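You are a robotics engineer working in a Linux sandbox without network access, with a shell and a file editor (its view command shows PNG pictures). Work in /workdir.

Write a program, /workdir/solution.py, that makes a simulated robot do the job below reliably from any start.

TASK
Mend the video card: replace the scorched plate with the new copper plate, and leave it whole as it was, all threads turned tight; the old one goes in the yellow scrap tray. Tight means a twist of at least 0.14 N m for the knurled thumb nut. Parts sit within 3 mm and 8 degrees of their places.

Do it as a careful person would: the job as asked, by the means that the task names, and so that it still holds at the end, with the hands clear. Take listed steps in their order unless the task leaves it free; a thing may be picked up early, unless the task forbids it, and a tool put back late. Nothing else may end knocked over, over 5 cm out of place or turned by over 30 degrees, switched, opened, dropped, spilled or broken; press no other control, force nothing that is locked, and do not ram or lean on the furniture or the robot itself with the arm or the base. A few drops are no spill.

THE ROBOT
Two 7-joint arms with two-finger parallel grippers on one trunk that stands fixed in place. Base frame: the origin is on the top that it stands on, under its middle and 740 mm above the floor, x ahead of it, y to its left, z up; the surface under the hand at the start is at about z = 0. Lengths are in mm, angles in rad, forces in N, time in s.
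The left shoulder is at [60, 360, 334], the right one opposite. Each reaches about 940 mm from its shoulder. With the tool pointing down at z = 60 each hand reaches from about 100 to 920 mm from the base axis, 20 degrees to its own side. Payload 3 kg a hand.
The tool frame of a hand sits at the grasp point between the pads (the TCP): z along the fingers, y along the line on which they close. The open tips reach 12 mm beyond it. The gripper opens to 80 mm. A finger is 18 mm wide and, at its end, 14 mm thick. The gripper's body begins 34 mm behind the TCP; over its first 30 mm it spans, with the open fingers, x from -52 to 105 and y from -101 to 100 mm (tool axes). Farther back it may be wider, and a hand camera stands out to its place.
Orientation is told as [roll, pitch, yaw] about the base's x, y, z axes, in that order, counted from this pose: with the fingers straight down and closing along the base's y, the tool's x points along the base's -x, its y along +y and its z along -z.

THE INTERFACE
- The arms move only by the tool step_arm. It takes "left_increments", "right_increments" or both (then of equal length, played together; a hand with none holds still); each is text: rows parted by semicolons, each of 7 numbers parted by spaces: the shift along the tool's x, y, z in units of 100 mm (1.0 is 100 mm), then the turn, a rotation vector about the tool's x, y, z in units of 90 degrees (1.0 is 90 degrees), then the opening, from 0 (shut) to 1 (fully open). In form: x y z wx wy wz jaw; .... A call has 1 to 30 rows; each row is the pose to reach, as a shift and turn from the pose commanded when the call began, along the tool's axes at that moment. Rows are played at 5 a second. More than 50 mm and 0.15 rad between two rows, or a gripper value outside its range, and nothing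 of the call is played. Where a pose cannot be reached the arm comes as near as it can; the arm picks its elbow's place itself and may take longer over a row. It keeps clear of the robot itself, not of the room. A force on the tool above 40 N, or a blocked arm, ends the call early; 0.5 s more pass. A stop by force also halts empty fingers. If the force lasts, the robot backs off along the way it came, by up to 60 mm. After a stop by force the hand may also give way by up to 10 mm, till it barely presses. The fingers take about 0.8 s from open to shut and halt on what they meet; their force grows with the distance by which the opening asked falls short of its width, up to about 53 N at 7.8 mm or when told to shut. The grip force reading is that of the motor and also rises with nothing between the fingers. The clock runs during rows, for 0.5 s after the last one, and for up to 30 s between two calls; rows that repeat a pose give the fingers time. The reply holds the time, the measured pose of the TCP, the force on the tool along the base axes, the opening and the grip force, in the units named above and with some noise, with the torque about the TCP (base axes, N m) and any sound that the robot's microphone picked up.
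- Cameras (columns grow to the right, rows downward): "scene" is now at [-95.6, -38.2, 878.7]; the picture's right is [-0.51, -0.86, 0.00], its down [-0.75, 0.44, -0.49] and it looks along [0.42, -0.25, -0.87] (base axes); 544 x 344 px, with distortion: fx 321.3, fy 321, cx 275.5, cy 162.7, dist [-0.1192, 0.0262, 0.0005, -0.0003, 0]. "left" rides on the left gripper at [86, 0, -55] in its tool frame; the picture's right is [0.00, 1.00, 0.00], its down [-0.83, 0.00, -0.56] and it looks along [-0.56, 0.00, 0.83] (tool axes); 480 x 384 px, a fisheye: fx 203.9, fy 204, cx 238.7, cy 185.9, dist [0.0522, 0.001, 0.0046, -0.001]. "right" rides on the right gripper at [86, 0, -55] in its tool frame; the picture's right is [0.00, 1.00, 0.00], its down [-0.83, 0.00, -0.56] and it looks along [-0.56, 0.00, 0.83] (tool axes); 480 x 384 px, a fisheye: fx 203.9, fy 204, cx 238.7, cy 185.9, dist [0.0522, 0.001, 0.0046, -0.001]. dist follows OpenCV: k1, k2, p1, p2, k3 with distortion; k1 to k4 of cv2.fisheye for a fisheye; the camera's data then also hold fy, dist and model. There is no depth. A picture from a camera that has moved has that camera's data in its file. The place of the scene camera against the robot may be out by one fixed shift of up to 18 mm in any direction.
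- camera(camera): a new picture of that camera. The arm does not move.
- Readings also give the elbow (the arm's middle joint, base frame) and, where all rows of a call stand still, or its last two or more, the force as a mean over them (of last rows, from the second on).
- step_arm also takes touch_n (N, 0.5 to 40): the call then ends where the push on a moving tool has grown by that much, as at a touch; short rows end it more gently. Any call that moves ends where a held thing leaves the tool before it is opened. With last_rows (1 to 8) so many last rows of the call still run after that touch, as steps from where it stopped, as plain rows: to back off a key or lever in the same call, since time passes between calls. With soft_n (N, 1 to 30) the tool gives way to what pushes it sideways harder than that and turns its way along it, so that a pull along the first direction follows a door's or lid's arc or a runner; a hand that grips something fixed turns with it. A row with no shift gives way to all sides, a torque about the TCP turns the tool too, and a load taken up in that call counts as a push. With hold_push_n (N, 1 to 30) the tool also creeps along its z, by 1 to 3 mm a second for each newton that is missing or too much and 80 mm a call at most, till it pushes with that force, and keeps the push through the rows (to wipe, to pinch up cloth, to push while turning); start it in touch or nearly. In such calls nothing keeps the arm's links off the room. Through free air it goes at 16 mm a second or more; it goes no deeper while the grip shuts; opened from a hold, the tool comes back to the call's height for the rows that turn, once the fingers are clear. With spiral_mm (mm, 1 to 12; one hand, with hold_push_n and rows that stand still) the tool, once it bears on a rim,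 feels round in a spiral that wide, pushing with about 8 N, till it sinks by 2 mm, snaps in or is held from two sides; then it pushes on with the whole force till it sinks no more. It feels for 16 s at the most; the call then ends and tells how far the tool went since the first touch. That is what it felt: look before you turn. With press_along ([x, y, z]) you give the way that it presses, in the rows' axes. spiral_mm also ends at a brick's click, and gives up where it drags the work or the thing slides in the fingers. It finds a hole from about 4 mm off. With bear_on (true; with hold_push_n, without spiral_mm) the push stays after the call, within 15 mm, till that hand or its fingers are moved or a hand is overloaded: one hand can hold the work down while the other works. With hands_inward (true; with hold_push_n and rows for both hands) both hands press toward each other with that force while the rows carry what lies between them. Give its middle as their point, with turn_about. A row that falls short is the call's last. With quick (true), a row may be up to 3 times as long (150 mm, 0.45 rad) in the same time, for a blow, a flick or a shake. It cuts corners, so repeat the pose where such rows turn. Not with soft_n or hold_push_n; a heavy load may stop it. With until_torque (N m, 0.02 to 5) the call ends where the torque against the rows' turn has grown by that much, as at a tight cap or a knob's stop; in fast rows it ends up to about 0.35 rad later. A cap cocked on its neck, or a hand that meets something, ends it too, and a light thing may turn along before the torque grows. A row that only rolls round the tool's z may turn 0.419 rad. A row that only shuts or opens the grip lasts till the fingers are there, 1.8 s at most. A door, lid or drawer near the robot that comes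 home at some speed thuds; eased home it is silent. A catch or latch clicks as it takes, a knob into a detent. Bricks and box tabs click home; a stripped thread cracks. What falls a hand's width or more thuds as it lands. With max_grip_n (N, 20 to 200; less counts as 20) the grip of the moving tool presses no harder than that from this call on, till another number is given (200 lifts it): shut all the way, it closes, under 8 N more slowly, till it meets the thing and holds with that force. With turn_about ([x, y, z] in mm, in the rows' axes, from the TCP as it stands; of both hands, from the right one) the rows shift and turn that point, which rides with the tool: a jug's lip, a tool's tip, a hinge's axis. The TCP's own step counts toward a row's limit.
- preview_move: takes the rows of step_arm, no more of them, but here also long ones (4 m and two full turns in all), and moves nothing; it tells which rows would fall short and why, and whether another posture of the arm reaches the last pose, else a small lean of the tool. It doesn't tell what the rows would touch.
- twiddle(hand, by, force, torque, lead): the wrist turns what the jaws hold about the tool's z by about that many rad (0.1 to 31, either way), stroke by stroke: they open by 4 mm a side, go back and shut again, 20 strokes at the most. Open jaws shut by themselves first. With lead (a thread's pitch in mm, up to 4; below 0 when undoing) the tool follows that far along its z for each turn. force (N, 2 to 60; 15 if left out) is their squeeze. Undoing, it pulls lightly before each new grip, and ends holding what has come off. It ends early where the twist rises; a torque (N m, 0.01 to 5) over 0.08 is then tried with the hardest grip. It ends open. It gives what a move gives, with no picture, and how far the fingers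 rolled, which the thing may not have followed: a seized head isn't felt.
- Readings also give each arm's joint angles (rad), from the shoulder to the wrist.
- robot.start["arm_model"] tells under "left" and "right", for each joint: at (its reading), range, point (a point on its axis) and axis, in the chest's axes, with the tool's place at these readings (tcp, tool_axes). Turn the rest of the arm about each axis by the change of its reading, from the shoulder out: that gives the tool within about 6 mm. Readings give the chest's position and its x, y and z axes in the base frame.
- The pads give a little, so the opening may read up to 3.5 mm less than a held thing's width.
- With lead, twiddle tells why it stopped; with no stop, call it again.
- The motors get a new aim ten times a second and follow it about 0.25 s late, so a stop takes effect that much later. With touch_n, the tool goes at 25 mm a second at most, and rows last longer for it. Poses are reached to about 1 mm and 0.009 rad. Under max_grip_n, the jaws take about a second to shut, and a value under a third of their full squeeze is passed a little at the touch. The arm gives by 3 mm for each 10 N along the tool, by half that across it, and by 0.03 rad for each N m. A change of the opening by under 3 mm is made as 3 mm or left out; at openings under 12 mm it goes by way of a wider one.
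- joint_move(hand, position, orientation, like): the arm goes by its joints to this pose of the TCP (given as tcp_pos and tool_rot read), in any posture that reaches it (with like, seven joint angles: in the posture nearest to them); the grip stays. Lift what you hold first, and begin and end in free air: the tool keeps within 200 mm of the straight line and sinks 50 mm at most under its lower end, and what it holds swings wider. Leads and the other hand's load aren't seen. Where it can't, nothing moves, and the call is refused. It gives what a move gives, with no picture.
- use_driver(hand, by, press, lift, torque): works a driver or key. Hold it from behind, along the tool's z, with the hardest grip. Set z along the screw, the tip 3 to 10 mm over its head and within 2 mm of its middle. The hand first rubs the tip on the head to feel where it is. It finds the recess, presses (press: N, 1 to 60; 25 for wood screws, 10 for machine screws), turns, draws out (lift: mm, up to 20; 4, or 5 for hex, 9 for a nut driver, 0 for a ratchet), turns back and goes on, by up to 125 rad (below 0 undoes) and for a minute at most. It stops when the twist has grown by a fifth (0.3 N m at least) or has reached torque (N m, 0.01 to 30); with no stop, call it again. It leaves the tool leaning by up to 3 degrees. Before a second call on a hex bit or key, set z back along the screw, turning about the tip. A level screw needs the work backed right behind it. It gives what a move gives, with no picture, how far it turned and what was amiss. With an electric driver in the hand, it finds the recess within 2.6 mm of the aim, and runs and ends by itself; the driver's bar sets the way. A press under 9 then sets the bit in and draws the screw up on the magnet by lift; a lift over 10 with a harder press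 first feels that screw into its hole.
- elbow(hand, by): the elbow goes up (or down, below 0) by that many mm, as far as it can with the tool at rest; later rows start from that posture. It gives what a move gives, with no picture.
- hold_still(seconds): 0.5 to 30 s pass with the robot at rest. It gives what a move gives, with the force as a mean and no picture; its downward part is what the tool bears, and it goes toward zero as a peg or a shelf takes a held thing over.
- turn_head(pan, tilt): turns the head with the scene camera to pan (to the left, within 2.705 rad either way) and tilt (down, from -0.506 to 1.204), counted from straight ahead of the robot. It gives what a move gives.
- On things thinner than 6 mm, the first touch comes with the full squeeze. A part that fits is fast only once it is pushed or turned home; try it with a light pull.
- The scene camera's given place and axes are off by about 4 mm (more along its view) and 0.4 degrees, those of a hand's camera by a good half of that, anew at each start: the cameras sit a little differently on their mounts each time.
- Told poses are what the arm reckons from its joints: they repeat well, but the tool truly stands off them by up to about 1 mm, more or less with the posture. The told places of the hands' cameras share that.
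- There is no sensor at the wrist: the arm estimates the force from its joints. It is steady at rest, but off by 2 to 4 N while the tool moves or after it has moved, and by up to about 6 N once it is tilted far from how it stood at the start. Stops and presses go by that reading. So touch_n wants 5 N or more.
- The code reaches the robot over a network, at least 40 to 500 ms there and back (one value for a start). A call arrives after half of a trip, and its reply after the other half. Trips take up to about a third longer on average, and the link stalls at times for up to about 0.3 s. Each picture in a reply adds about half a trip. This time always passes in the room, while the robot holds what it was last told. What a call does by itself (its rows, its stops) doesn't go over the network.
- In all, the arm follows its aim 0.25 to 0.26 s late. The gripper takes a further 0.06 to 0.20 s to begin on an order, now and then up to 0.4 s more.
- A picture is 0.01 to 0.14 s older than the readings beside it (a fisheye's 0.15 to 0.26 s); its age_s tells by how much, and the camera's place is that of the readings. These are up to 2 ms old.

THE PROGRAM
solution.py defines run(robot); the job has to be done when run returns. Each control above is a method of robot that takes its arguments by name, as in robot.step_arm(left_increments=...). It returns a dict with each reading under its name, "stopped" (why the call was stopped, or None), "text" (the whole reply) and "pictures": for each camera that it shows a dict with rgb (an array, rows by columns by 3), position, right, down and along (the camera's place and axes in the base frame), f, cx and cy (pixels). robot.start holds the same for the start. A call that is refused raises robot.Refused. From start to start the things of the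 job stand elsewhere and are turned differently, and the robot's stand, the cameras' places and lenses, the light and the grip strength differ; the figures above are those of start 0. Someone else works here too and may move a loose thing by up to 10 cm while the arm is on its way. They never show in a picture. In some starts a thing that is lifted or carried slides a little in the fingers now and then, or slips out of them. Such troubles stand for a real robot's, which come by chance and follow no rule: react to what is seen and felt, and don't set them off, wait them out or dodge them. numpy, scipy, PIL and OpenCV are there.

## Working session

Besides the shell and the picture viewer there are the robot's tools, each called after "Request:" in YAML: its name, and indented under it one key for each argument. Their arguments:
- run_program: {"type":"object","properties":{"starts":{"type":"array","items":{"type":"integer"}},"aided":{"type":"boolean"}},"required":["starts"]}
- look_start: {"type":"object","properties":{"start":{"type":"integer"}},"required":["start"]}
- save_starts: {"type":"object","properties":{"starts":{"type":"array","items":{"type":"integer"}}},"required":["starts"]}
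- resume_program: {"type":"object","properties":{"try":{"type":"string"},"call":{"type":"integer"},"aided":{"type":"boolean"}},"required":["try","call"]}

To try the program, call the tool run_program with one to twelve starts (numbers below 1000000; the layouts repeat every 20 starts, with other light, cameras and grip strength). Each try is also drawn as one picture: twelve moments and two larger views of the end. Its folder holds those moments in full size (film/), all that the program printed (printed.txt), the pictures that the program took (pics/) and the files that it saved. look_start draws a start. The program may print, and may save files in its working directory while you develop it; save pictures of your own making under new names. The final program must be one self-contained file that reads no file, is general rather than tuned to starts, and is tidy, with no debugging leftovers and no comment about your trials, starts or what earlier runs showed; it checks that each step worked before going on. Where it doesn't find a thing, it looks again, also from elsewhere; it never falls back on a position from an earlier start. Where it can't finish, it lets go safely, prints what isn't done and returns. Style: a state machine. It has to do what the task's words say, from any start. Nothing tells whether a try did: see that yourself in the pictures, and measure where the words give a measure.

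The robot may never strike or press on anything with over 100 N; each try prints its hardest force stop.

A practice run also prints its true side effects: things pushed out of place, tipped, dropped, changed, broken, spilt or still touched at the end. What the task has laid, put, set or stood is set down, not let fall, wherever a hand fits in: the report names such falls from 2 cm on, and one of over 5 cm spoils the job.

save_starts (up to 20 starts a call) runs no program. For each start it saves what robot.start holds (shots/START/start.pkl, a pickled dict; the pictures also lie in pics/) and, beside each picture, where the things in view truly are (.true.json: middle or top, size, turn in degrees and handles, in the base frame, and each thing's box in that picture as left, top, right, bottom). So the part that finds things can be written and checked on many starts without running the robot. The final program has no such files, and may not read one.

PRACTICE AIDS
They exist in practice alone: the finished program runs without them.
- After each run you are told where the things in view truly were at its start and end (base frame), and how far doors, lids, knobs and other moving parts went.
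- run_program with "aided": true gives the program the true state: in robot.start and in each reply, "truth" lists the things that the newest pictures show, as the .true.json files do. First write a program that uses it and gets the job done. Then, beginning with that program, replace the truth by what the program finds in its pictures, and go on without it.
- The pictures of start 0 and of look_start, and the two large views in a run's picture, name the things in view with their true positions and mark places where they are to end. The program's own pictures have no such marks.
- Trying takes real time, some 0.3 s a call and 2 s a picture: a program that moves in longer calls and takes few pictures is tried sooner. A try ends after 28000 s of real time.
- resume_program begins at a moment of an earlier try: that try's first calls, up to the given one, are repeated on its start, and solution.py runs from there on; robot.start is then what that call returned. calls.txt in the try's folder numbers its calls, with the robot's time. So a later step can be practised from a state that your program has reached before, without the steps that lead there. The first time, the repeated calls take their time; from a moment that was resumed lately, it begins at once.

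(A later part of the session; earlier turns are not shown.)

```bash
cd /workdir && cat src/30_planner.py src/40_arm.py
```

```text
# ----------------------------------------------------------------------------- keeping clear

SELF_MARGIN = 19.0
BASE_KEEP_OUT = 94.0
MAST_BAR = Box(level(-16, 0, 104), (178, 54, 18))
BASE_FEET = [Box(level(10, y, 80), (210, 190, 80)) for y in (-360, 360)]
NEAR_BALLS, FAR_BALLS, MOVING_BALLS, HAND_BALLS = BALL_LINK <= 2, BALL_LINK >= 4, BALL_LINK >= 2, BALL_LINK == 7
SELF_PAIRS = (BALL_LINK[NEAR_BALLS, None] < 2) | (BALL_LINK[FAR_BALLS] > 4)
UNSEEN_HEIGHT = 285.0
WORK_RADIUS = 470.0
TRAVEL_HEIGHT = 115.0
TRAVEL_TILT = 0.75
AMPLE_SLACK = 16.0
JOINT_WEIGHTS = np.array([1, 1, 1, 1, 0.7, 0.7, 0.25])


def distances(a, b):
    square = (a * a).sum(-1)[..., :, None] + (b * b).sum(-1)[..., None, :] - 2 * a @ np.swapaxes(b, -1, -2)
    return np.sqrt(np.maximum(square, 0))


def mast_distance(points):
    x, y, z = np.moveaxis(points, -1, 0)
    radius = np.hypot(x, y)
    foot = np.hypot(np.maximum(radius - 50, 0), np.maximum(z - 48, 0))
    neck = np.hypot(np.maximum(radius - 40, 0), np.maximum(z - 120, 0))
    pole = np.hypot(x + 0.22 * np.maximum(z - 100, 0), y) - 28
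    return np.minimum(np.minimum(foot, neck), np.minimum(pole, MAST_BAR.distance(points)))


class Room:
    """What the arms keep clear of: the robot itself, the table and the things seen on it.

    Away from the place of work, and everywhere until that has been seen, they stay high.
    """

    def __init__(self):
        self.work = None
        self.tall = []
        self.low = {}
        self.joints = {}

    def fixed_slack(self, balls, radius):
        """By how many mm balls are clear of all that doesn't move, beyond the margins."""
        underside = balls[..., 2] - radius
        seen = -1000.0 if self.work is None else WORK_RADIUS - norm(balls[..., :2] - self.work, axis=-1) - radius
        parts = [np.maximum(underside - UNSEEN_HEIGHT, seen), 4 * (underside - 12), mast_distance(balls) - radius - 10]
        for side in SIDE:
            column = norm(balls[..., :2] - shoulder(side)[:2], axis=-1) - BASE_KEEP_OUT
            parts.append(np.maximum(column, balls[..., 2] - 190) - radius)
        parts += [foot.distance(balls) - radius - 20 for foot in BASE_FEET]
        parts += [solid.distance(balls) - radius - 8 for solid in self.tall]
        parts += [5 * (solid.distance(balls) - radius) for solid in self.low.values()]
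        return np.minimum.reduce(parts).min(-1)

    def hand_slack(self, tools):
        return self.fixed_slack(np.array([carry(tool, BALL_CENTRE[HAND_BALLS]) for tool in tools]), BALL_RADIUS[HAND_BALLS])

    def slack(self, hand, joints, travelling=False):
        """By how many mm postures are clear of everything, beyond the margins."""
        joints = np.asarray(joints, float)
        balls, tcp, down = arm_shape(hand, np.nan_to_num(joints))
        moving, radius = balls[..., MOVING_BALLS, :], BALL_RADIUS[MOVING_BALLS]
        own = distances(balls[..., NEAR_BALLS, :], balls[..., FAR_BALLS, :])
        own = own - BALL_RADIUS[NEAR_BALLS, None] - BALL_RADIUS[FAR_BALLS]
        partner = arm_shape(other(hand), self.joints[other(hand)])[0]
        parts = [
            (200 * np.minimum(joints - JOINT_LOW, JOINT_HIGH - joints) - 8).min(-1),
            100 * (joints[..., 3] - 0.5),
            own[..., SELF_PAIRS].min(-1) - SELF_MARGIN,
            ((distances(moving, partner) - BALL_RADIUS).min(-1) - radius - 25).min(-1),
            self.fixed_slack(moving, radius),
        ]
        if travelling:
            parts += [self.fixed_slack(tcp[..., None, :], 20.0), 3 * (tcp[..., 2] - TRAVEL_HEIGHT + 12)]
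            parts += [300 * (down - math.cos(TRAVEL_TILT))] + [solid.distance(tcp) - 55 for solid in self.tall]
        return np.where(np.isnan(joints).any(-1), -1000.0, np.minimum.reduce(parts))

    def slack_along(self, hand, postures, tools):
        return self.slack(hand, follow(hand, postures, tools)).min(-1)

    def starts_for(self, hand, tools, most=24):
        """Postures at the first of close tool poses that can follow the rest, with their least slack."""
        postures = postures_at(hand, tools[0])
        postures = postures[np.abs(postures[:, 2]) < 2.3]
        slack = self.slack(hand, postures, travelling=True)
        postures, slack = postures[slack > 0], slack[slack > 0]
        keep = np.unique(np.linspace(0, len(postures) - 1, min(most, len(postures))).astype(int))
        postures, slack = postures[keep], slack[keep]
        if len(postures) and len(tools) > 1:
            slack = np.minimum(slack, self.slack_along(hand, postures, tools[1:]))
        return postures[slack > 0], slack[slack > 0]

    def plans(self, hand, options, wanted, from_here=False):
        """The best of the (cost, path, detail) options, which come cheapest first, as (posture, path, detail)."""
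        joints, found, effort = self.joints[hand], [], 0
        least = -4.0 if from_here else 0.0
        for cost, path, detail in options:
            better = sum(merit > AMPLE_SLACK - cost - 3 for _, merit, *_ in found)
            if better >= wanted or effort > (25 if better else 60 if found else 200):
                break
            tools = densify(path, 30, 0.3)
            if self.hand_slack(tools or path).min() <= least:
                continue
            effort += 1
            if from_here:
                postures, slack = joints[None], self.slack_along(hand, [joints], tools)
            else:
                postures, slack = self.starts_for(hand, path[:1] + tools)
            if len(slack) and slack.max() > least:
                merit = np.minimum(slack, AMPLE_SLACK) + 0.02 * np.minimum(slack, 60) - cost
                score = merit - 1.5 * np.abs(postures - joints) @ JOINT_WEIGHTS
                found.append((score.max(), merit.max(), postures[score.argmax()], path, detail))
        return [item[2:] for item in sorted(found, key=lambda item: -item[0])]

    def can_stand(self, hand, tool):
        return self.hand_slack([tool])[0] > 0 and (self.slack(hand, postures_at(hand, tool, 0.08)) > 0).any()

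    def free_between(self, hand, a, b):
        span = np.abs(b - a).max()
        share = np.linspace(0, 1, 3 + int(span / 0.04))
        slack = self.slack(hand, a + share[:, None] * (b - a), travelling=True)
        near_ends = np.minimum(min(slack[0] - 2, 0) + 40 * span * share,
                               min(slack[-1] - 2, 0) + 40 * span * (1 - share))
        return (slack >= np.minimum(near_ends, 15)).all()

    def waypoints(self, hand, start, goal, chance):
        """Free postures round two ends and between them, from which a route may be made."""
        ends = [tool_pose(hand, start), tool_pose(hand, goal)]
        lifted = [follow(hand, [end], [shifted(tool, z=30 * i) for i in range(1, 9)])[0]
                  for end, tool in zip((start, goal), ends)]
        found = [column[1::2] for column in lifted]
        for end in (start, goal):
            found += [end + chance.normal(0, spread, (150, 7)) for spread in (0.1, 0.25)]
        between = []
        for share in chance.random(60):
            position = ends[0][:3, 3] + share * (ends[1] - ends[0])[:3, 3] + chance.normal(0, 130, 3)
            position[2] = max(position[2], TRAVEL_HEIGHT + 40 * chance.random())
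            tool = pose(position, chance.normal(0, (0.2, 0.2, 0))) @ level(0, 0, 0, 7 * chance.random()) @ FINGERS_DOWN
            between.append(postures_at(hand, tool, 0.1))
        between = chance.permutation(np.concatenate(between))[:900]
        between[:, 6] = start[6] + chance.uniform(-0.2, 1.2, len(between)) * (goal - start)[6] + chance.normal(0, 0.4, len(between))
        counts = [4, 4, 12, 12, 12, 12, 220]
        return np.concatenate([group[self.slack(hand, group, travelling=True) > 16][:count]
                               for group, count in zip(found + [between], counts)])

    def route(self, hand, start, goal, seed=0):
        """Postures that lead from one to another by straight joint moves, or None."""
        if seed == 0 and self.free_between(hand, start, goal):
            return [goal]
        nodes = np.vstack([start, goal, self.waypoints(hand, start, goal, np.random.default_rng(seed))])
        length = norm((nodes[:, None] - nodes) * JOINT_WEIGHTS, axis=-1)
        cost = length + 0.3 * length ** 2 + 0.3
        cost[0, 1] = 0
        free = set()
        for _ in range(600):
            before = dijkstra(cost, indices=0, return_predecessors=True)[1]
            if before[1] < 0:
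                return None
            chain = [1]
            while chain[0] != 0:
                chain.insert(0, before[chain[0]])
            edges = [edge for edge in zip(chain, chain[1:]) if edge not in free]
            for i, j in edges:
                if self.free_between(hand, nodes[i], nodes[j]):
                    free.add((i, j))
                else:
                    cost[i, j] = cost[j, i] = 0
            if free.issuperset(edges):
                return list(nodes[chain[1:]])
        return None

    def height_under(self, points, margin):
        """The top of the highest low thing near each point."""
        tops = [np.where(solid.ground_distance(points) < margin, solid.top, 0.0) for solid in self.low.values()]
        return np.maximum.reduce(tops + [np.zeros(points.shape[:-1])])

    def skim(self, path, underside):
        """A path's poses, each set as low as lets points of the tool's frame pass over the things on the table."""
        tools = path[:1] + densify(path, 20, 0.2)
        points = np.array([carry(tool, underside) for tool in tools])
        lifts = (np.maximum(self.height_under(points, 30) + 14, 38) - points[..., 2]).max(-1)
        heights = np.array([tool[2, 3] for tool in tools]) + lifts
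        steps = np.arange(len(tools))
        heights = (heights - 15 * np.abs(steps[:, None] - steps)).max(-1)
        return [at_height(tool, z) for tool, z in zip(tools, heights)]


# ----------------------------------------------------------------------------- moving an arm

REST = np.array([-1.2, -0.15, 0.0, 1.9, 0.0, 1.8, -0.8])
ROLL_STEP = 0.4
HOP = 0.4
FULL_GRIP = 200


class Trouble(Exception):
    """A step did not work out; the job looks again and tries anew."""


class NoWay(Trouble):
    """The arm can't get to where it is needed."""


class Bumped(Trouble):
    """The arm has met something on a way that seemed free."""


def rows_text(start, rows):
    """(pose, opening) rows as the robot takes them, with turns that count on past a half turn."""
    lines, before = [], np.zeros(3)
    for tool, jaw in rows:
        step = inv(start) @ tool
        turn = turn_of(step)
        axis = turn / max(norm(turn), 1e-9)
        before = min((turn, turn - 2 * math.pi * axis), key=lambda choice: norm(choice - before))
        lines.append(' '.join('%.5f' % value for value in (*step[:3, 3] / 100, *before / (math.pi / 2), jaw)))
    return '; '.join(lines)


def rolled(tool, angle, rise=0.0):
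    """Close poses that roll the tool about its z by an angle while it rises."""
    count = math.ceil(abs(angle) / ROLL_STEP)
    return [shifted(tool @ pose(turn=(0, 0, angle * i / count)), z=rise * i / count) for i in range(1, count + 1)]


class Arm:
    """One arm: its readings, the pose it was last told, its camera and its moves."""

    def __init__(self, robot, hand, room):
        self.robot, self.hand, self.room = robot, hand, room
        self.take(robot.start)
        self.aim = self.tool.copy()
        self.jaw = min(1.0, self.width / 80)
        self.lens_shift = np.zeros(6)
        self.whites = [white_of(robot.start['pictures'][hand])]

    def take(self, reply):
        def reading(name):
            return np.array(reply[f'{self.hand}_{name}'], float)

        self.stopped = reply['stopped']
        self.tool = pose(reading('tcp_pos'), Rotation.from_euler('xyz', reading('tool_rot')).as_rotvec()) @ FINGERS_DOWN
        self.force = reading('mean force' if f'{self.hand}_mean force' in reply else 'force')
        self.twist = reading('moment')[2]
        self.width = float(reading('grip_width'))
        self.joints = self.room.joints[self.hand] = reading('joint angles')

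    def look(self):
        picture = self.robot.camera(camera=self.hand)['pictures'][self.hand]
        if self.tool[2, 3] > UNSEEN_HEIGHT:
            self.whites.append(white_of(picture))
        return View(picture, self.lens_shift, self.tool, self.width, np.median(self.whites, 0))

    def play(self, rows, **options):
        """Plays (pose, opening) rows; tells whether the arm got to the last one."""
        for first in range(0, len(rows), 30):
            part = rows[first:first + 30]
            self.take(self.robot.step_arm(**{self.hand + '_increments': rows_text(self.aim, part)}, **options))
            self.aim, self.jaw = part[-1]
            distance, angle = gap(self.aim, self.tool)
            if self.stopped or distance > 6 or angle > 0.06:
                self.aim = self.tool.copy()
                return False
        return True

    def move(self, *path, speed=120.0, jaw=None, rest=0, **options):
        jaw = self.jaw if jaw is None else jaw
        tools = densify([self.aim, *path], speed / 5, 0.14)
        return self.play([(tool, jaw) for tool in tools + tools[-1:] * rest], **options)

    def set_jaw(self, width, **options):
        return self.play([(self.aim, min(1.0, width / 80))] * 3, **options)

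    def settle(self, target, lever=10.0, close=0.35):
        """Corrects the aim till the tool stands at a pose that it is near, coming down on it each time."""
        for _ in range(5):
            miss = inv(self.tool) @ target
            ends = np.array([(-lever, 0, 0), (lever, 0, 0)])
            if norm((carry(miss, ends) - ends) * (1, 1, 0.6), axis=-1).max() < close:
                return
            aim = self.aim @ blend(np.eye(4), miss, 0.65)
            if not self.move(shifted(aim, z=4), aim, speed=40, rest=1):
                raise Trouble('the hand did not get to its place')

    def lower(self, depth, force=5.0, speed=15.0):
        """Goes straight down till it touches; tells whether it did."""
        self.move(shifted(self.aim, z=-depth), speed=speed, touch_n=force)
        return bool(self.stopped)

    def feel_round(self, radius, force=5.0):
        """Bears down and feels round in a spiral for the opening that the held thing fits."""
        down = self.aim[2, :3] * -1
        self.play([(self.aim, self.jaw)] * 3, hold_push_n=force, spiral_mm=radius, press_along=down.tolist())
        self.aim = self.tool.copy()

    def rise(self, height=TRAVEL_HEIGHT):
        if self.aim[2, 3] < height - 1:
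            self.move(at_height(self.aim, height))

    def can_follow(self, path):
        rows = densify([self.aim, *path], 400, 1.5)
        if len(rows) > 30:
            rows = rows[:3] + rows[3:-3:math.ceil((len(rows) - 6) / 24)] + rows[-3:]
        text = rows_text(self.aim, [(tool, self.jaw) for tool in rows])
        return 'would fall short' not in self.robot.preview_move(**{self.hand + '_increments': text})['text']

    def hop(self, joints):
        tool = tool_pose(self.hand, joints)
        angles = Rotation.from_matrix((tool @ FINGERS_DOWN)[:3, :3]).as_euler('xyz')
        try:
            self.take(self.robot.joint_move(hand=self.hand, position=tool[:3, 3].tolist(),
                                            orientation=angles.tolist(), like=joints.tolist()))
        except self.robot.Refused:
            return False
        arrived = not self.stopped and gap(tool, self.tool)[0] < 6
        self.aim = tool if arrived else self.tool.copy()
        if self.stopped:
            raise Bumped('the arm met something on its way')
        return arrived and norm(np.subtract(*link_frames([joints, self.joints])[0]), axis=-1).max() < 35

    def travel(self, goal):
        """Goes to a posture through free air, in hops short enough to keep to the route; tells whether it got there."""
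        for seed in range(2):
            route = self.room.route(self.hand, self.joints, goal, seed)
            if route is None:
                continue
            hops = []
            for a, b in zip([self.joints] + route, route):
                count = max(1, math.ceil(np.abs((b - a) * JOINT_WEIGHTS).max() / HOP))
                hops += [a + (b - a) * i / count for i in range(1, count + 1)]
            if all(self.hop(joints) for joints in hops):
                return True
        return False

    def stand_by(self):
        self.rise()
        return self.travel(REST)

    def get_ready(self, options, wanted=6):
        """Travels to the start of the best (cost, path, detail) option that it can follow; gives the detail."""
        self.rise()
        for posture, path, detail in self.room.plans(self.hand, options, wanted)[:5]:
            if self.travel(posture) and self.can_follow(path):
                return detail
        raise NoWay('the arm found no way')

    def way_on(self, options):
        """The detail of the best option that the arm can follow as it stands."""
        for _, path, detail in self.room.plans(self.hand, options, 3, from_here=True)[:8]:
            if self.can_follow(path):
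                return detail
        raise NoWay('the arm found no way on')
```

```bash
cd /workdir && cat src/50_vision.py src/55_things.py
```

```text
# ----------------------------------------------------------------------------- seeing

HAND_CAMERA = np.array([86.0, 0.0, -55.0])


class View:
    """A picture with its camera's model. A hand's view also knows the tool's pose and the opening.

    Its value is the brightness as a multiple of the picture's usual one.
    """

    def __init__(self, picture, lens_shift=np.zeros(6), tool=None, width=80.0, white=np.ones(3)):
        self.told = level(*picture['position'])
        axes = np.array([picture['right'], picture['down'], picture['along']], float).T
        self.told[:3, :3] = Rotation.from_matrix(axes).as_matrix()
        self.focal = np.array([picture['f'], picture.get('fy', picture['f'])], float)
        self.centre = np.array([picture['cx'], picture['cy']], float)
        self.dist = np.array(picture['dist'], float)
        self.fisheye = picture['model'] == 'fisheye'
        self.tool, self.width = tool, width
        self.rgb = cv2.GaussianBlur(np.asarray(picture['rgb'] / white, np.float32), (0, 0), 0.7)
        self.hue, self.saturation, value = cv2.split(cv2.cvtColor(self.rgb, cv2.COLOR_RGB2HSV))
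        self.value = value / np.median(value[value > 25])
        self.correct(lens_shift)

    def correct(self, lens_shift):
        self.camera = self.told @ pose(lens_shift[:3], lens_shift[3:])
        self.eye = self.camera[:3, 3]

    def bend(self, radius):
        """The lens's factor on an angle from the axis (fisheye) or on its tangent."""
        terms = self.dist if self.fisheye else self.dist[[0, 1, 4]]
        return 1 + sum(k * radius ** (2 * i + 2) for i, k in enumerate(terms))

    def project(self, points):
        local = (np.asarray(points, float) - self.eye) @ self.camera[:3, :3]
        sideways = norm(local[..., :2], axis=-1, keepdims=True) + 1e-9
        angle = np.arctan2(sideways, local[..., 2:])
        radius = angle if self.fisheye else np.tan(np.minimum(angle, 1.0))
        return local[..., :2] / sideways * radius * self.bend(radius) * self.focal + self.centre

    def on_plane(self, pixels, z):
        flat = (np.asarray(pixels, float) - self.centre) / self.focal
        radius = bent = norm(flat, axis=-1, keepdims=True) + 1e-9
        for _ in range(10):
            radius = bent / self.bend(radius)
        angle = radius if self.fisheye else np.arctan(radius)
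        ray = np.concatenate([flat / bent * np.sin(angle), np.cos(angle)], -1) @ self.camera[:3, :3].T
        return self.eye + ray * (self.eye[2] - z) / np.maximum(-ray[..., 2:], 0.02)

    def shows(self, points):
        """Which points lie in the picture and are not hidden by the camera's own hand."""
        pixels = self.project(points)
        shown = ((pixels > 3) & (pixels < np.array(self.rgb.shape[1::-1]) - 4)).all(-1)
        if self.tool is None:
            return shown
        shown &= norm(pixels - self.centre, axis=-1) < 228
        ray = carry(inv(self.tool), points) - HAND_CAMERA
        shown &= ray[..., 2] > -0.37 * ray[..., 0]
        for x in (11, 0, -11):
            share = (x - HAND_CAMERA[0]) / np.minimum(ray[..., 0], -1e-6)
            y, z = np.abs(share * ray[..., 1]) - self.width / 2, HAND_CAMERA[2] + share * ray[..., 2]
            shown &= ~((share < 1.05) & (z < 15) & (y > -3) & (y < 26 - 0.6 * z))
        return shown

    def sample(self, image, pixels):
        grid = np.asarray(pixels, np.float32).reshape(-1, 2)
        rows = np.resize(grid, (len(grid) // 1024 + 1, 1024, 2))
        values = cv2.remap(np.asarray(image, np.float32), rows, None, cv2.INTER_LINEAR, borderMode=cv2.BORDER_REPLICATE)
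        return values.ravel()[:len(grid)].reshape(np.shape(pixels)[:-1])


def white_of(picture):
    """A hand camera's colour cast, from the white body of the hand at the bottom of its picture."""
    body = np.median(picture['rgb'][-40:-10, 150:330].reshape(-1, 3), 0) + 1.0
    return body / body.mean()


def colour_at(views, colour, points):
    """For each view and point: 1 where it has the colour, 0 where not, nan where it isn't shown."""
    return np.array([np.where(view.shows(points), view.sample(colour(view), view.project(points)), np.nan)
                     for view in views])


def mean_of(values, axis=None, least=1):
    """The mean of what is known, and 0 where too little is."""
    known = np.isfinite(values).sum(axis)
    return np.where(known >= least, np.nansum(values, axis) / np.maximum(known, 1), 0.0)


def hue_within(view, middle, spread):
    return np.abs(wrap(view.hue - middle, 360)) < spread


def red(view):
    return hue_within(view, 2, 12) & (view.saturation > 0.36) & (view.value > 0.3)


def copper(view):
    return hue_within(view, 23, 8) & (view.saturation > 0.44) & (view.value > 0.95)


def brown(view):
    return hue_within(view, 22, 18) & (view.saturation > 0.15) & (view.value < 0.95)


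def yellow(view):
    return hue_within(view, 42, 9) & (view.saturation > 0.6) & (view.value > 0.3)


def blue(view):
    return hue_within(view, 204, 20) & (view.saturation > 0.28) & (view.value > 0.2)


def pale(view):
    return (view.saturation < 0.22) & (view.value > 0.6)


def paper(view):
    return (view.saturation < 0.27) * np.clip(view.value / 0.7, 0, 1) ** 2


def redness(view):
    return view.rgb[..., 0] - view.rgb[..., 1]


def warmth(view):
    return view.rgb[..., 0] - view.rgb[..., 2]


def yellowness(view):
    return (view.rgb[..., 0] + view.rgb[..., 1]) / 2 - 2 * view.rgb[..., 2]


def whiteness(view):
    return view.rgb.min(-1)


def rectangle(length, width, spacing):
    """Points round a rectangle, its corners left out, with their outward normals."""
    rim = []
    for normal, reach, span in (((1, 0), length, width), ((-1, 0), length, width),
                                ((0, 1), width, length), ((0, -1), width, length)):
        for along in np.linspace(-span / 2, span / 2, round(span / spacing) + 2)[1:-1]:
            rim.append((normal[0] * reach / 2 + normal[1] * along, normal[1] * reach / 2 + normal[0] * along, *normal))
    return np.array(rim)


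def circle(x, radius, count, outward=1):
    angles = (np.arange(count) + 0.5) * 2 * math.pi / count
    cos, sin = np.cos(angles), np.sin(angles)
    return np.stack([x + radius * cos, radius * sin, outward * cos, outward * sin], -1)


def wall(rim, top, foot):
    """Outline rows (x, y, normal x, normal y, top, foot) of an upright wall."""
    return np.column_stack([rim, np.tile([top, foot], (len(rim), 1))])


def outline_seen(outline, place, view):
    """An outline's points as a view sees them: a wall that faces the camera ends at its foot, if that shows."""
    eye = carry(inv(place), view.eye)
    facing = ((eye[:2] - outline[:, :2]) * outline[:, 2:4]).sum(-1) > 0
    points = np.column_stack([outline[:, :2], np.where(facing, outline[:, 5], outline[:, 4])])
    normals = np.column_stack([outline[:, 2:4], np.zeros(len(outline))])
    shown = view.shows(carry(place, np.nan_to_num(points))) & ~np.isnan(points[:, 2])
    return points[shown], normals[shown]


def find_edges(view, image, place, points, normals, reach):
    """Where the image falls off across an outline: pixels, their normals and the strength there."""
    pixels = view.project(carry(place, points))
    along = view.project(carry(place, points + 0.1 * np.cross(normals, (0, 0, 1)))) - pixels
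    across = along[:, ::-1] * (1, -1) / (norm(along, axis=-1, keepdims=True) + 1e-9)
    outward = view.project(carry(place, points + 0.1 * normals)) - pixels
    across *= np.where((across * outward).sum(-1, keepdims=True) < 0, -1, 1)
    width = np.clip(reach * view.focal[0] / norm(carry(place, points) - view.eye, axis=-1), 2, 30)[:, None]
    steps = np.arange(-math.ceil(width.max()) - 1.5, math.ceil(width.max()) + 2, 0.5)
    line = pixels[:, None] + steps[:, None] * across[:, None]
    profile = sum(view.sample(image, line + side * across[:, None, ::-1] * (1, -1)) for side in (-1, 0, 1)) / 3
    fall, steps = profile[:, :-4] - profile[:, 4:], steps[2:-2]
    best = np.clip((fall * np.exp(-(steps / width) ** 2 / 2) * (np.abs(steps) <= width)).argmax(1), 1, len(steps) - 2)
    before, peak, after = (fall[np.arange(len(best)), best + i] for i in (-1, 0, 1))
    offset = steps[best] + 0.5 * np.clip((after - before) / np.maximum(4 * peak - 2 * before - 2 * after, 1e-3), -1, 1)
    return pixels + offset[:, None] * across, across, peak


LYING_FLAT = (30, 30, 1e-3, 1e-5, 1e-5, 0.5)
ANY_POSE = (30, 30, 30, 0.3, 0.3, 0.5)
LENS_SPREAD = (3, 3, 3, 0.005, 0.005, 0.005)


def fit_outline(views, outline, channel, place, spread=LYING_FLAT, reach=8.0, calibrate=False):
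    """Moves an outline onto the edges in views. Gives its pose and the share of it that lies on edges.

    With calibrate, the views' camera is corrected as well, and the correction is given third.
    """
    images = [channel(view) for view in views]
    spread = np.array(tuple(spread) + (LENS_SPREAD if calibrate else ()), float)
    change, start = np.zeros(len(spread)), place

    def placed(values):
        for view in views if calibrate else ():
            view.correct(values[6:])
        return start @ pose(values[:3], values[3:6])

    def misses(values):
        trial = placed(values)
        return np.concatenate([((view.project(carry(trial, points)) - pixels) * across).sum(-1)
                               for view, points, pixels, across, _ in found])

    for window in (reach, reach, reach / 2, reach / 4, 1.0, 0.7):
        place, found = placed(change), []
        for view, image in zip(views, images):
            points, normals = outline_seen(outline, place, view)
            if len(points) >= 0.2 * len(outline):
                found.append((view, points, *find_edges(view, image, place, points, normals, window)))
        if not found:
            return (place, 0.0, change[6:]) if calibrate else (place, 0.0)
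        strength = np.concatenate([item[4] for item in found])
        trust = np.clip(strength / max(12.0, 0.6 * np.median(strength)), 0, 1) ** 2
        miss = misses(change)
        slope = np.stack([misses(change + 1e-4 * unit) - miss for unit in np.eye(len(change))], -1) / 1e-4 * spread
        step = np.zeros(len(change))
        for scale in np.geomspace(max(0.6, window), 0.6, 6):
            weight = trust / (1 + ((miss + slope @ step) / scale) ** 2) ** 2 / scale ** 2
            step = -np.linalg.solve(slope.T * weight @ slope + np.eye(len(step)), slope.T * weight @ miss + change / spread)
        change = change + step * spread
    ranges = np.concatenate([norm(carry(place, points) - view.eye, axis=-1) / view.focal[0] for view, points, *_ in found])
    quality = float(((np.abs(misses(change)) < np.maximum(1.0, 0.35 / ranges)) & (trust > 0.2)).mean())
    return (placed(change), quality, change[6:]) if calibrate else (placed(change), quality)


# ----------------------------------------------------------------------------- the things of the job

STUD_SPACING = 86.0
STUD_TOP = 65.5
COOLER_TOP = 52.0
SEAT_TOP = 20.0
NUT_TOP = 76.0
HOLDER_TOP = 19.0
TRAY_FLOOR = 4.0
LEAFLET_WIDTH = 420.0
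LEAFLET_LEAN = 0.47


def cooler_outline():
    rim = rectangle(160, 58, 4)
    sides, ends = rim[rim[:, 2] == 0], rim[(rim[:, 2] != 0) & (np.abs(rim[:, 1]) > 11)]
    fans = [wall(circle(x, 22.6, 32, -1), 0, np.nan) for x in (-33, 33)]
    return np.vstack([wall(sides, 0, -10.5), wall(ends, 0, np.nan), *fans])


def grip_pose(yaw, along, depth, pitch):
    """The tool in a part's frame, with its camera's side raised by pitch and its tips so deep under the top."""
    tip = 12 * math.cos(pitch) + 9 * math.sin(pitch)
    return level(0, 0, 0, yaw) @ level(along, 0, tip - depth) @ FINGERS_DOWN @ pose(turn=(0, pitch, 0))


class Kind:
    """A kind of thing: its size, its top face, the turn that leaves it the same, its looks and its grips.

    A thing's pose is that of the middle of its top. A grip is given as (cost, shift along it, pitch).
    """

    def __init__(self, size, face, period, outline, channel, colour, depth=0.0, opening=80.0, grips=()):
        self.size, self.face, self.period = size, face, period
        self.outline, self.channel, self.colour = outline, channel, colour
        self.depth, self.opening = depth, opening
        self.grips = [(cost, grip_pose(yaw, along, depth, pitch)) for cost, along, pitch in grips
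                      for yaw in self.same_looks()]
        self.underside = grid(*(np.linspace(-side, side, 2 + side // 20) / 2 for side in size[:2]), -size[2]).reshape(-1, 3)

    def same_looks(self):
        return np.arange(0, 2 * math.pi - 0.01, self.period or math.pi / 6)

    def fit(self, views, place, spread=LYING_FLAT, reach=6.0):
        """The pose near a guess that fits the views, and how sure it is that this thing lies there."""
        spread = tuple(spread[:5]) + (spread[5] if self.period else 1e-5,)
        place, quality = fit_outline(views, self.outline, self.channel, place, spread, reach)
        face = carry(place, grid(*(np.linspace(-side, side, 8) / 2 for side in self.face)))
        return place, quality * min(1.0, float(mean_of(colour_at(views, self.colour, face), least=8)) / 0.45)

    def guesses(self, views, near, z, reach, count=4):
        """Poses at a height round a point where a patch of the thing's colour has about its shape."""
        step = max(2.0, self.face[1] / 12)
        offsets = np.arange(-reach - self.face[0], reach + self.face[0], step)
        points = grid(near[0] + offsets, near[1] + offsets, z)
        seen = mean_of(colour_at(views, self.colour, points), 0).astype(np.float32)
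        half = math.ceil(0.75 * self.face[0] / step) + 3
        patch = grid(*[np.arange(-half, half + 1) * step] * 2)
        yaws, scores = np.arange(0, max(self.period, 0.1), 0.13), []
        for yaw in yaws:
            beyond = (np.abs(carry(level(0, 0, 0, -yaw), patch)[..., :2]) - np.array(self.face) / 2).max(-1)
            inside, round_it = beyond < 0, (beyond > step) & (beyond < 4 * step)
            scores.append(cv2.filter2D(seen, -1, (inside / inside.sum() - round_it / round_it.sum()).astype(np.float32)))
        score = np.max(scores, 0) * (norm(points[..., :2] - near[:2], axis=-1) < reach)
        for _ in range(count):
            cell = np.unravel_index(score.argmax(), score.shape)
            if score[cell] < 0.12:
                return
            yield level(*points[cell], yaws[np.argmax([layer[cell] for layer in scores])])
            score[norm(points - points[cell], axis=-1) < 0.7 * self.face[0]] = 0

    def find(self, views, near, z, reach, spread=LYING_FLAT):
        """The pose of the thing within reach of a point, or None."""
        fits = [self.fit(views, guess, spread, 8.0) for guess in self.guesses(views, near, z, reach)]
        place, quality = max(fits, key=lambda fit: fit[1], default=(None, 0.0))
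        return place if quality > SURE else None


SURE = 0.45
NUT_OUTLINE = np.vstack([wall(circle(0, 9.9, 24), 0, 0), wall(circle(0, 2.6, 8, -1), 0, 0)])
PLATE_GRIPS = [(0, 0, 0.0), (5, 0, 0.2), (10, 0, 0.4), (14, 0, 0.5), (18, 0, 0.58)]
COOLER = Kind((188, 58, 32), (160, 58), math.pi, cooler_outline(), redness, red, 28.0, 80.0,
              [(0, 0, 0.15), (3, 12, 0.2), (6, 24, 0.25), (10, 36, 0.3)])
NUT = Kind((20, 20, 24), (17, 17), 0, NUT_OUTLINE, whiteness, pale, 20.0, 38.0, [(0, 0, 0.0), (9, 0, 0.25)])
NEW_PLATE = Kind((40, 40, 6), (40, 40), math.pi / 2, wall(rectangle(40, 40, 3), 0, -6), warmth, copper,
                 4.5, 51.0, PLATE_GRIPS)
OLD_PLATE = Kind((40, 40, 6), (40, 40), math.pi / 2, wall(rectangle(40, 40, 3), 0, np.nan), warmth, brown,
                 4.5, 51.0, PLATE_GRIPS)
TRAY = Kind((104, 104, 24), (104, 104), math.pi / 2, wall(rectangle(104, 104, 8), 0, -24), yellowness, yellow)


class Part:
    """A loose thing, where it was last seen, and where it was when first picked up."""

    def __init__(self, name, kind, room):
        self.name, self.kind, self.room = name, kind, room
        self.place = self.home = None

    def put(self, place):
        self.place = place
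        self.room.low[self.name] = Box(place, self.kind.size)

    def is_at(self, place, within):
        return norm(self.place[:3, 3] - place[:3, 3]) < within


def red_patches(view):
    """Where a view shows large red patches on a blue ground, the likeliest first."""
    count, labels = cv2.connectedComponents(cv2.dilate(red(view).astype(np.uint8), np.ones((3, 3))))
    found = []
    for label in range(1, count):
        pixels = np.argwhere(labels == label)[:, ::-1]
        middle = view.on_plane(pixels.mean(0), COOLER_TOP)
        if len(pixels) > 25 and norm(middle[:2]) < 900:
            ground = mean_of(colour_at([view], blue, middle * (1, 1, 0) + grid(*[np.linspace(-130, 130, 14)] * 2)))
            found.append((len(pixels) * (float(ground) + 0.02), middle))
    return [middle for _, middle in sorted(found, key=lambda item: -item[0])]


def find_leaflet(views, card):
    """The pose of the middle of the leaflet's lower edge, with y pointing behind it, or None.

    Seen from the front it is a pale band of known width with the coloured table before and beside it.
    """
    step, half = 5.0, LEAFLET_WIDTH / 2
    offsets = np.arange(-600, 600, step)
    x, y = np.moveaxis(grid(np.arange(-56, 57) * step, np.arange(-8, 9) * step)[..., :2], -1, 0)
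    band = (np.abs(x) < half) & (y > 0) & (y < 30)
    before = (np.abs(x) < half) & (y < 0) & (y > -30)
    beside = (np.abs(x) > half + 12) & (np.abs(y - 5) < 20)
    ground = grid(offsets, offsets)
    seen = mean_of(colour_at(views, paper, carry(card, ground)), 0).astype(np.float32)
    best, best_score = None, 0.45
    for yaw in np.arange(-0.7, 0.7, 0.02):
        cells = (carry(level(0, 0, 0, yaw), ground)[..., :2] - offsets[0]) / step
        turned = cv2.remap(seen, cells.astype(np.float32), None, cv2.INTER_LINEAR)
        inside, *outside = (cv2.filter2D(turned, -1, (part / part.sum()).astype(np.float32))
                            for part in (band, before, beside & (x < 0), beside & (x > 0)))
        score = inside - outside[0] - 0.25 * (outside[1] + outside[2])
        score *= (np.abs(ground[..., 0]) < 250) & (np.abs(ground[..., 1] - 210) < 160)
        cell = np.unravel_index(score.argmax(), score.shape)
        if score[cell] > best_score:
            best, best_score = card @ level(0, 0, 0, yaw) @ level(*ground[cell]), score[cell]
    return best


def leaflet_solids(edge):
    face = edge @ pose(turn=(-LEAFLET_LEAN, 0, 0)) @ level(0, 10, 300)
    return [Box(face, (LEAFLET_WIDTH + 30, 20, 300)), Box(edge @ level(0, 170, 268), (LEAFLET_WIDTH + 30, 70, 268))]


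def card_solids(card):
    solids = {'board': Box(card @ level(0, 0, 18), (262, 86, 18))}
    for end in (-1, 1):
        solids[f'stud {end}'] = Box(card @ level(end * STUD_SPACING, 0, STUD_TOP), (4, 4, STUD_TOP))
        solids[f'bracket {end}'] = Box(card @ level(end * 99, 0, 28), (4, 76, 28))
    return solids
```

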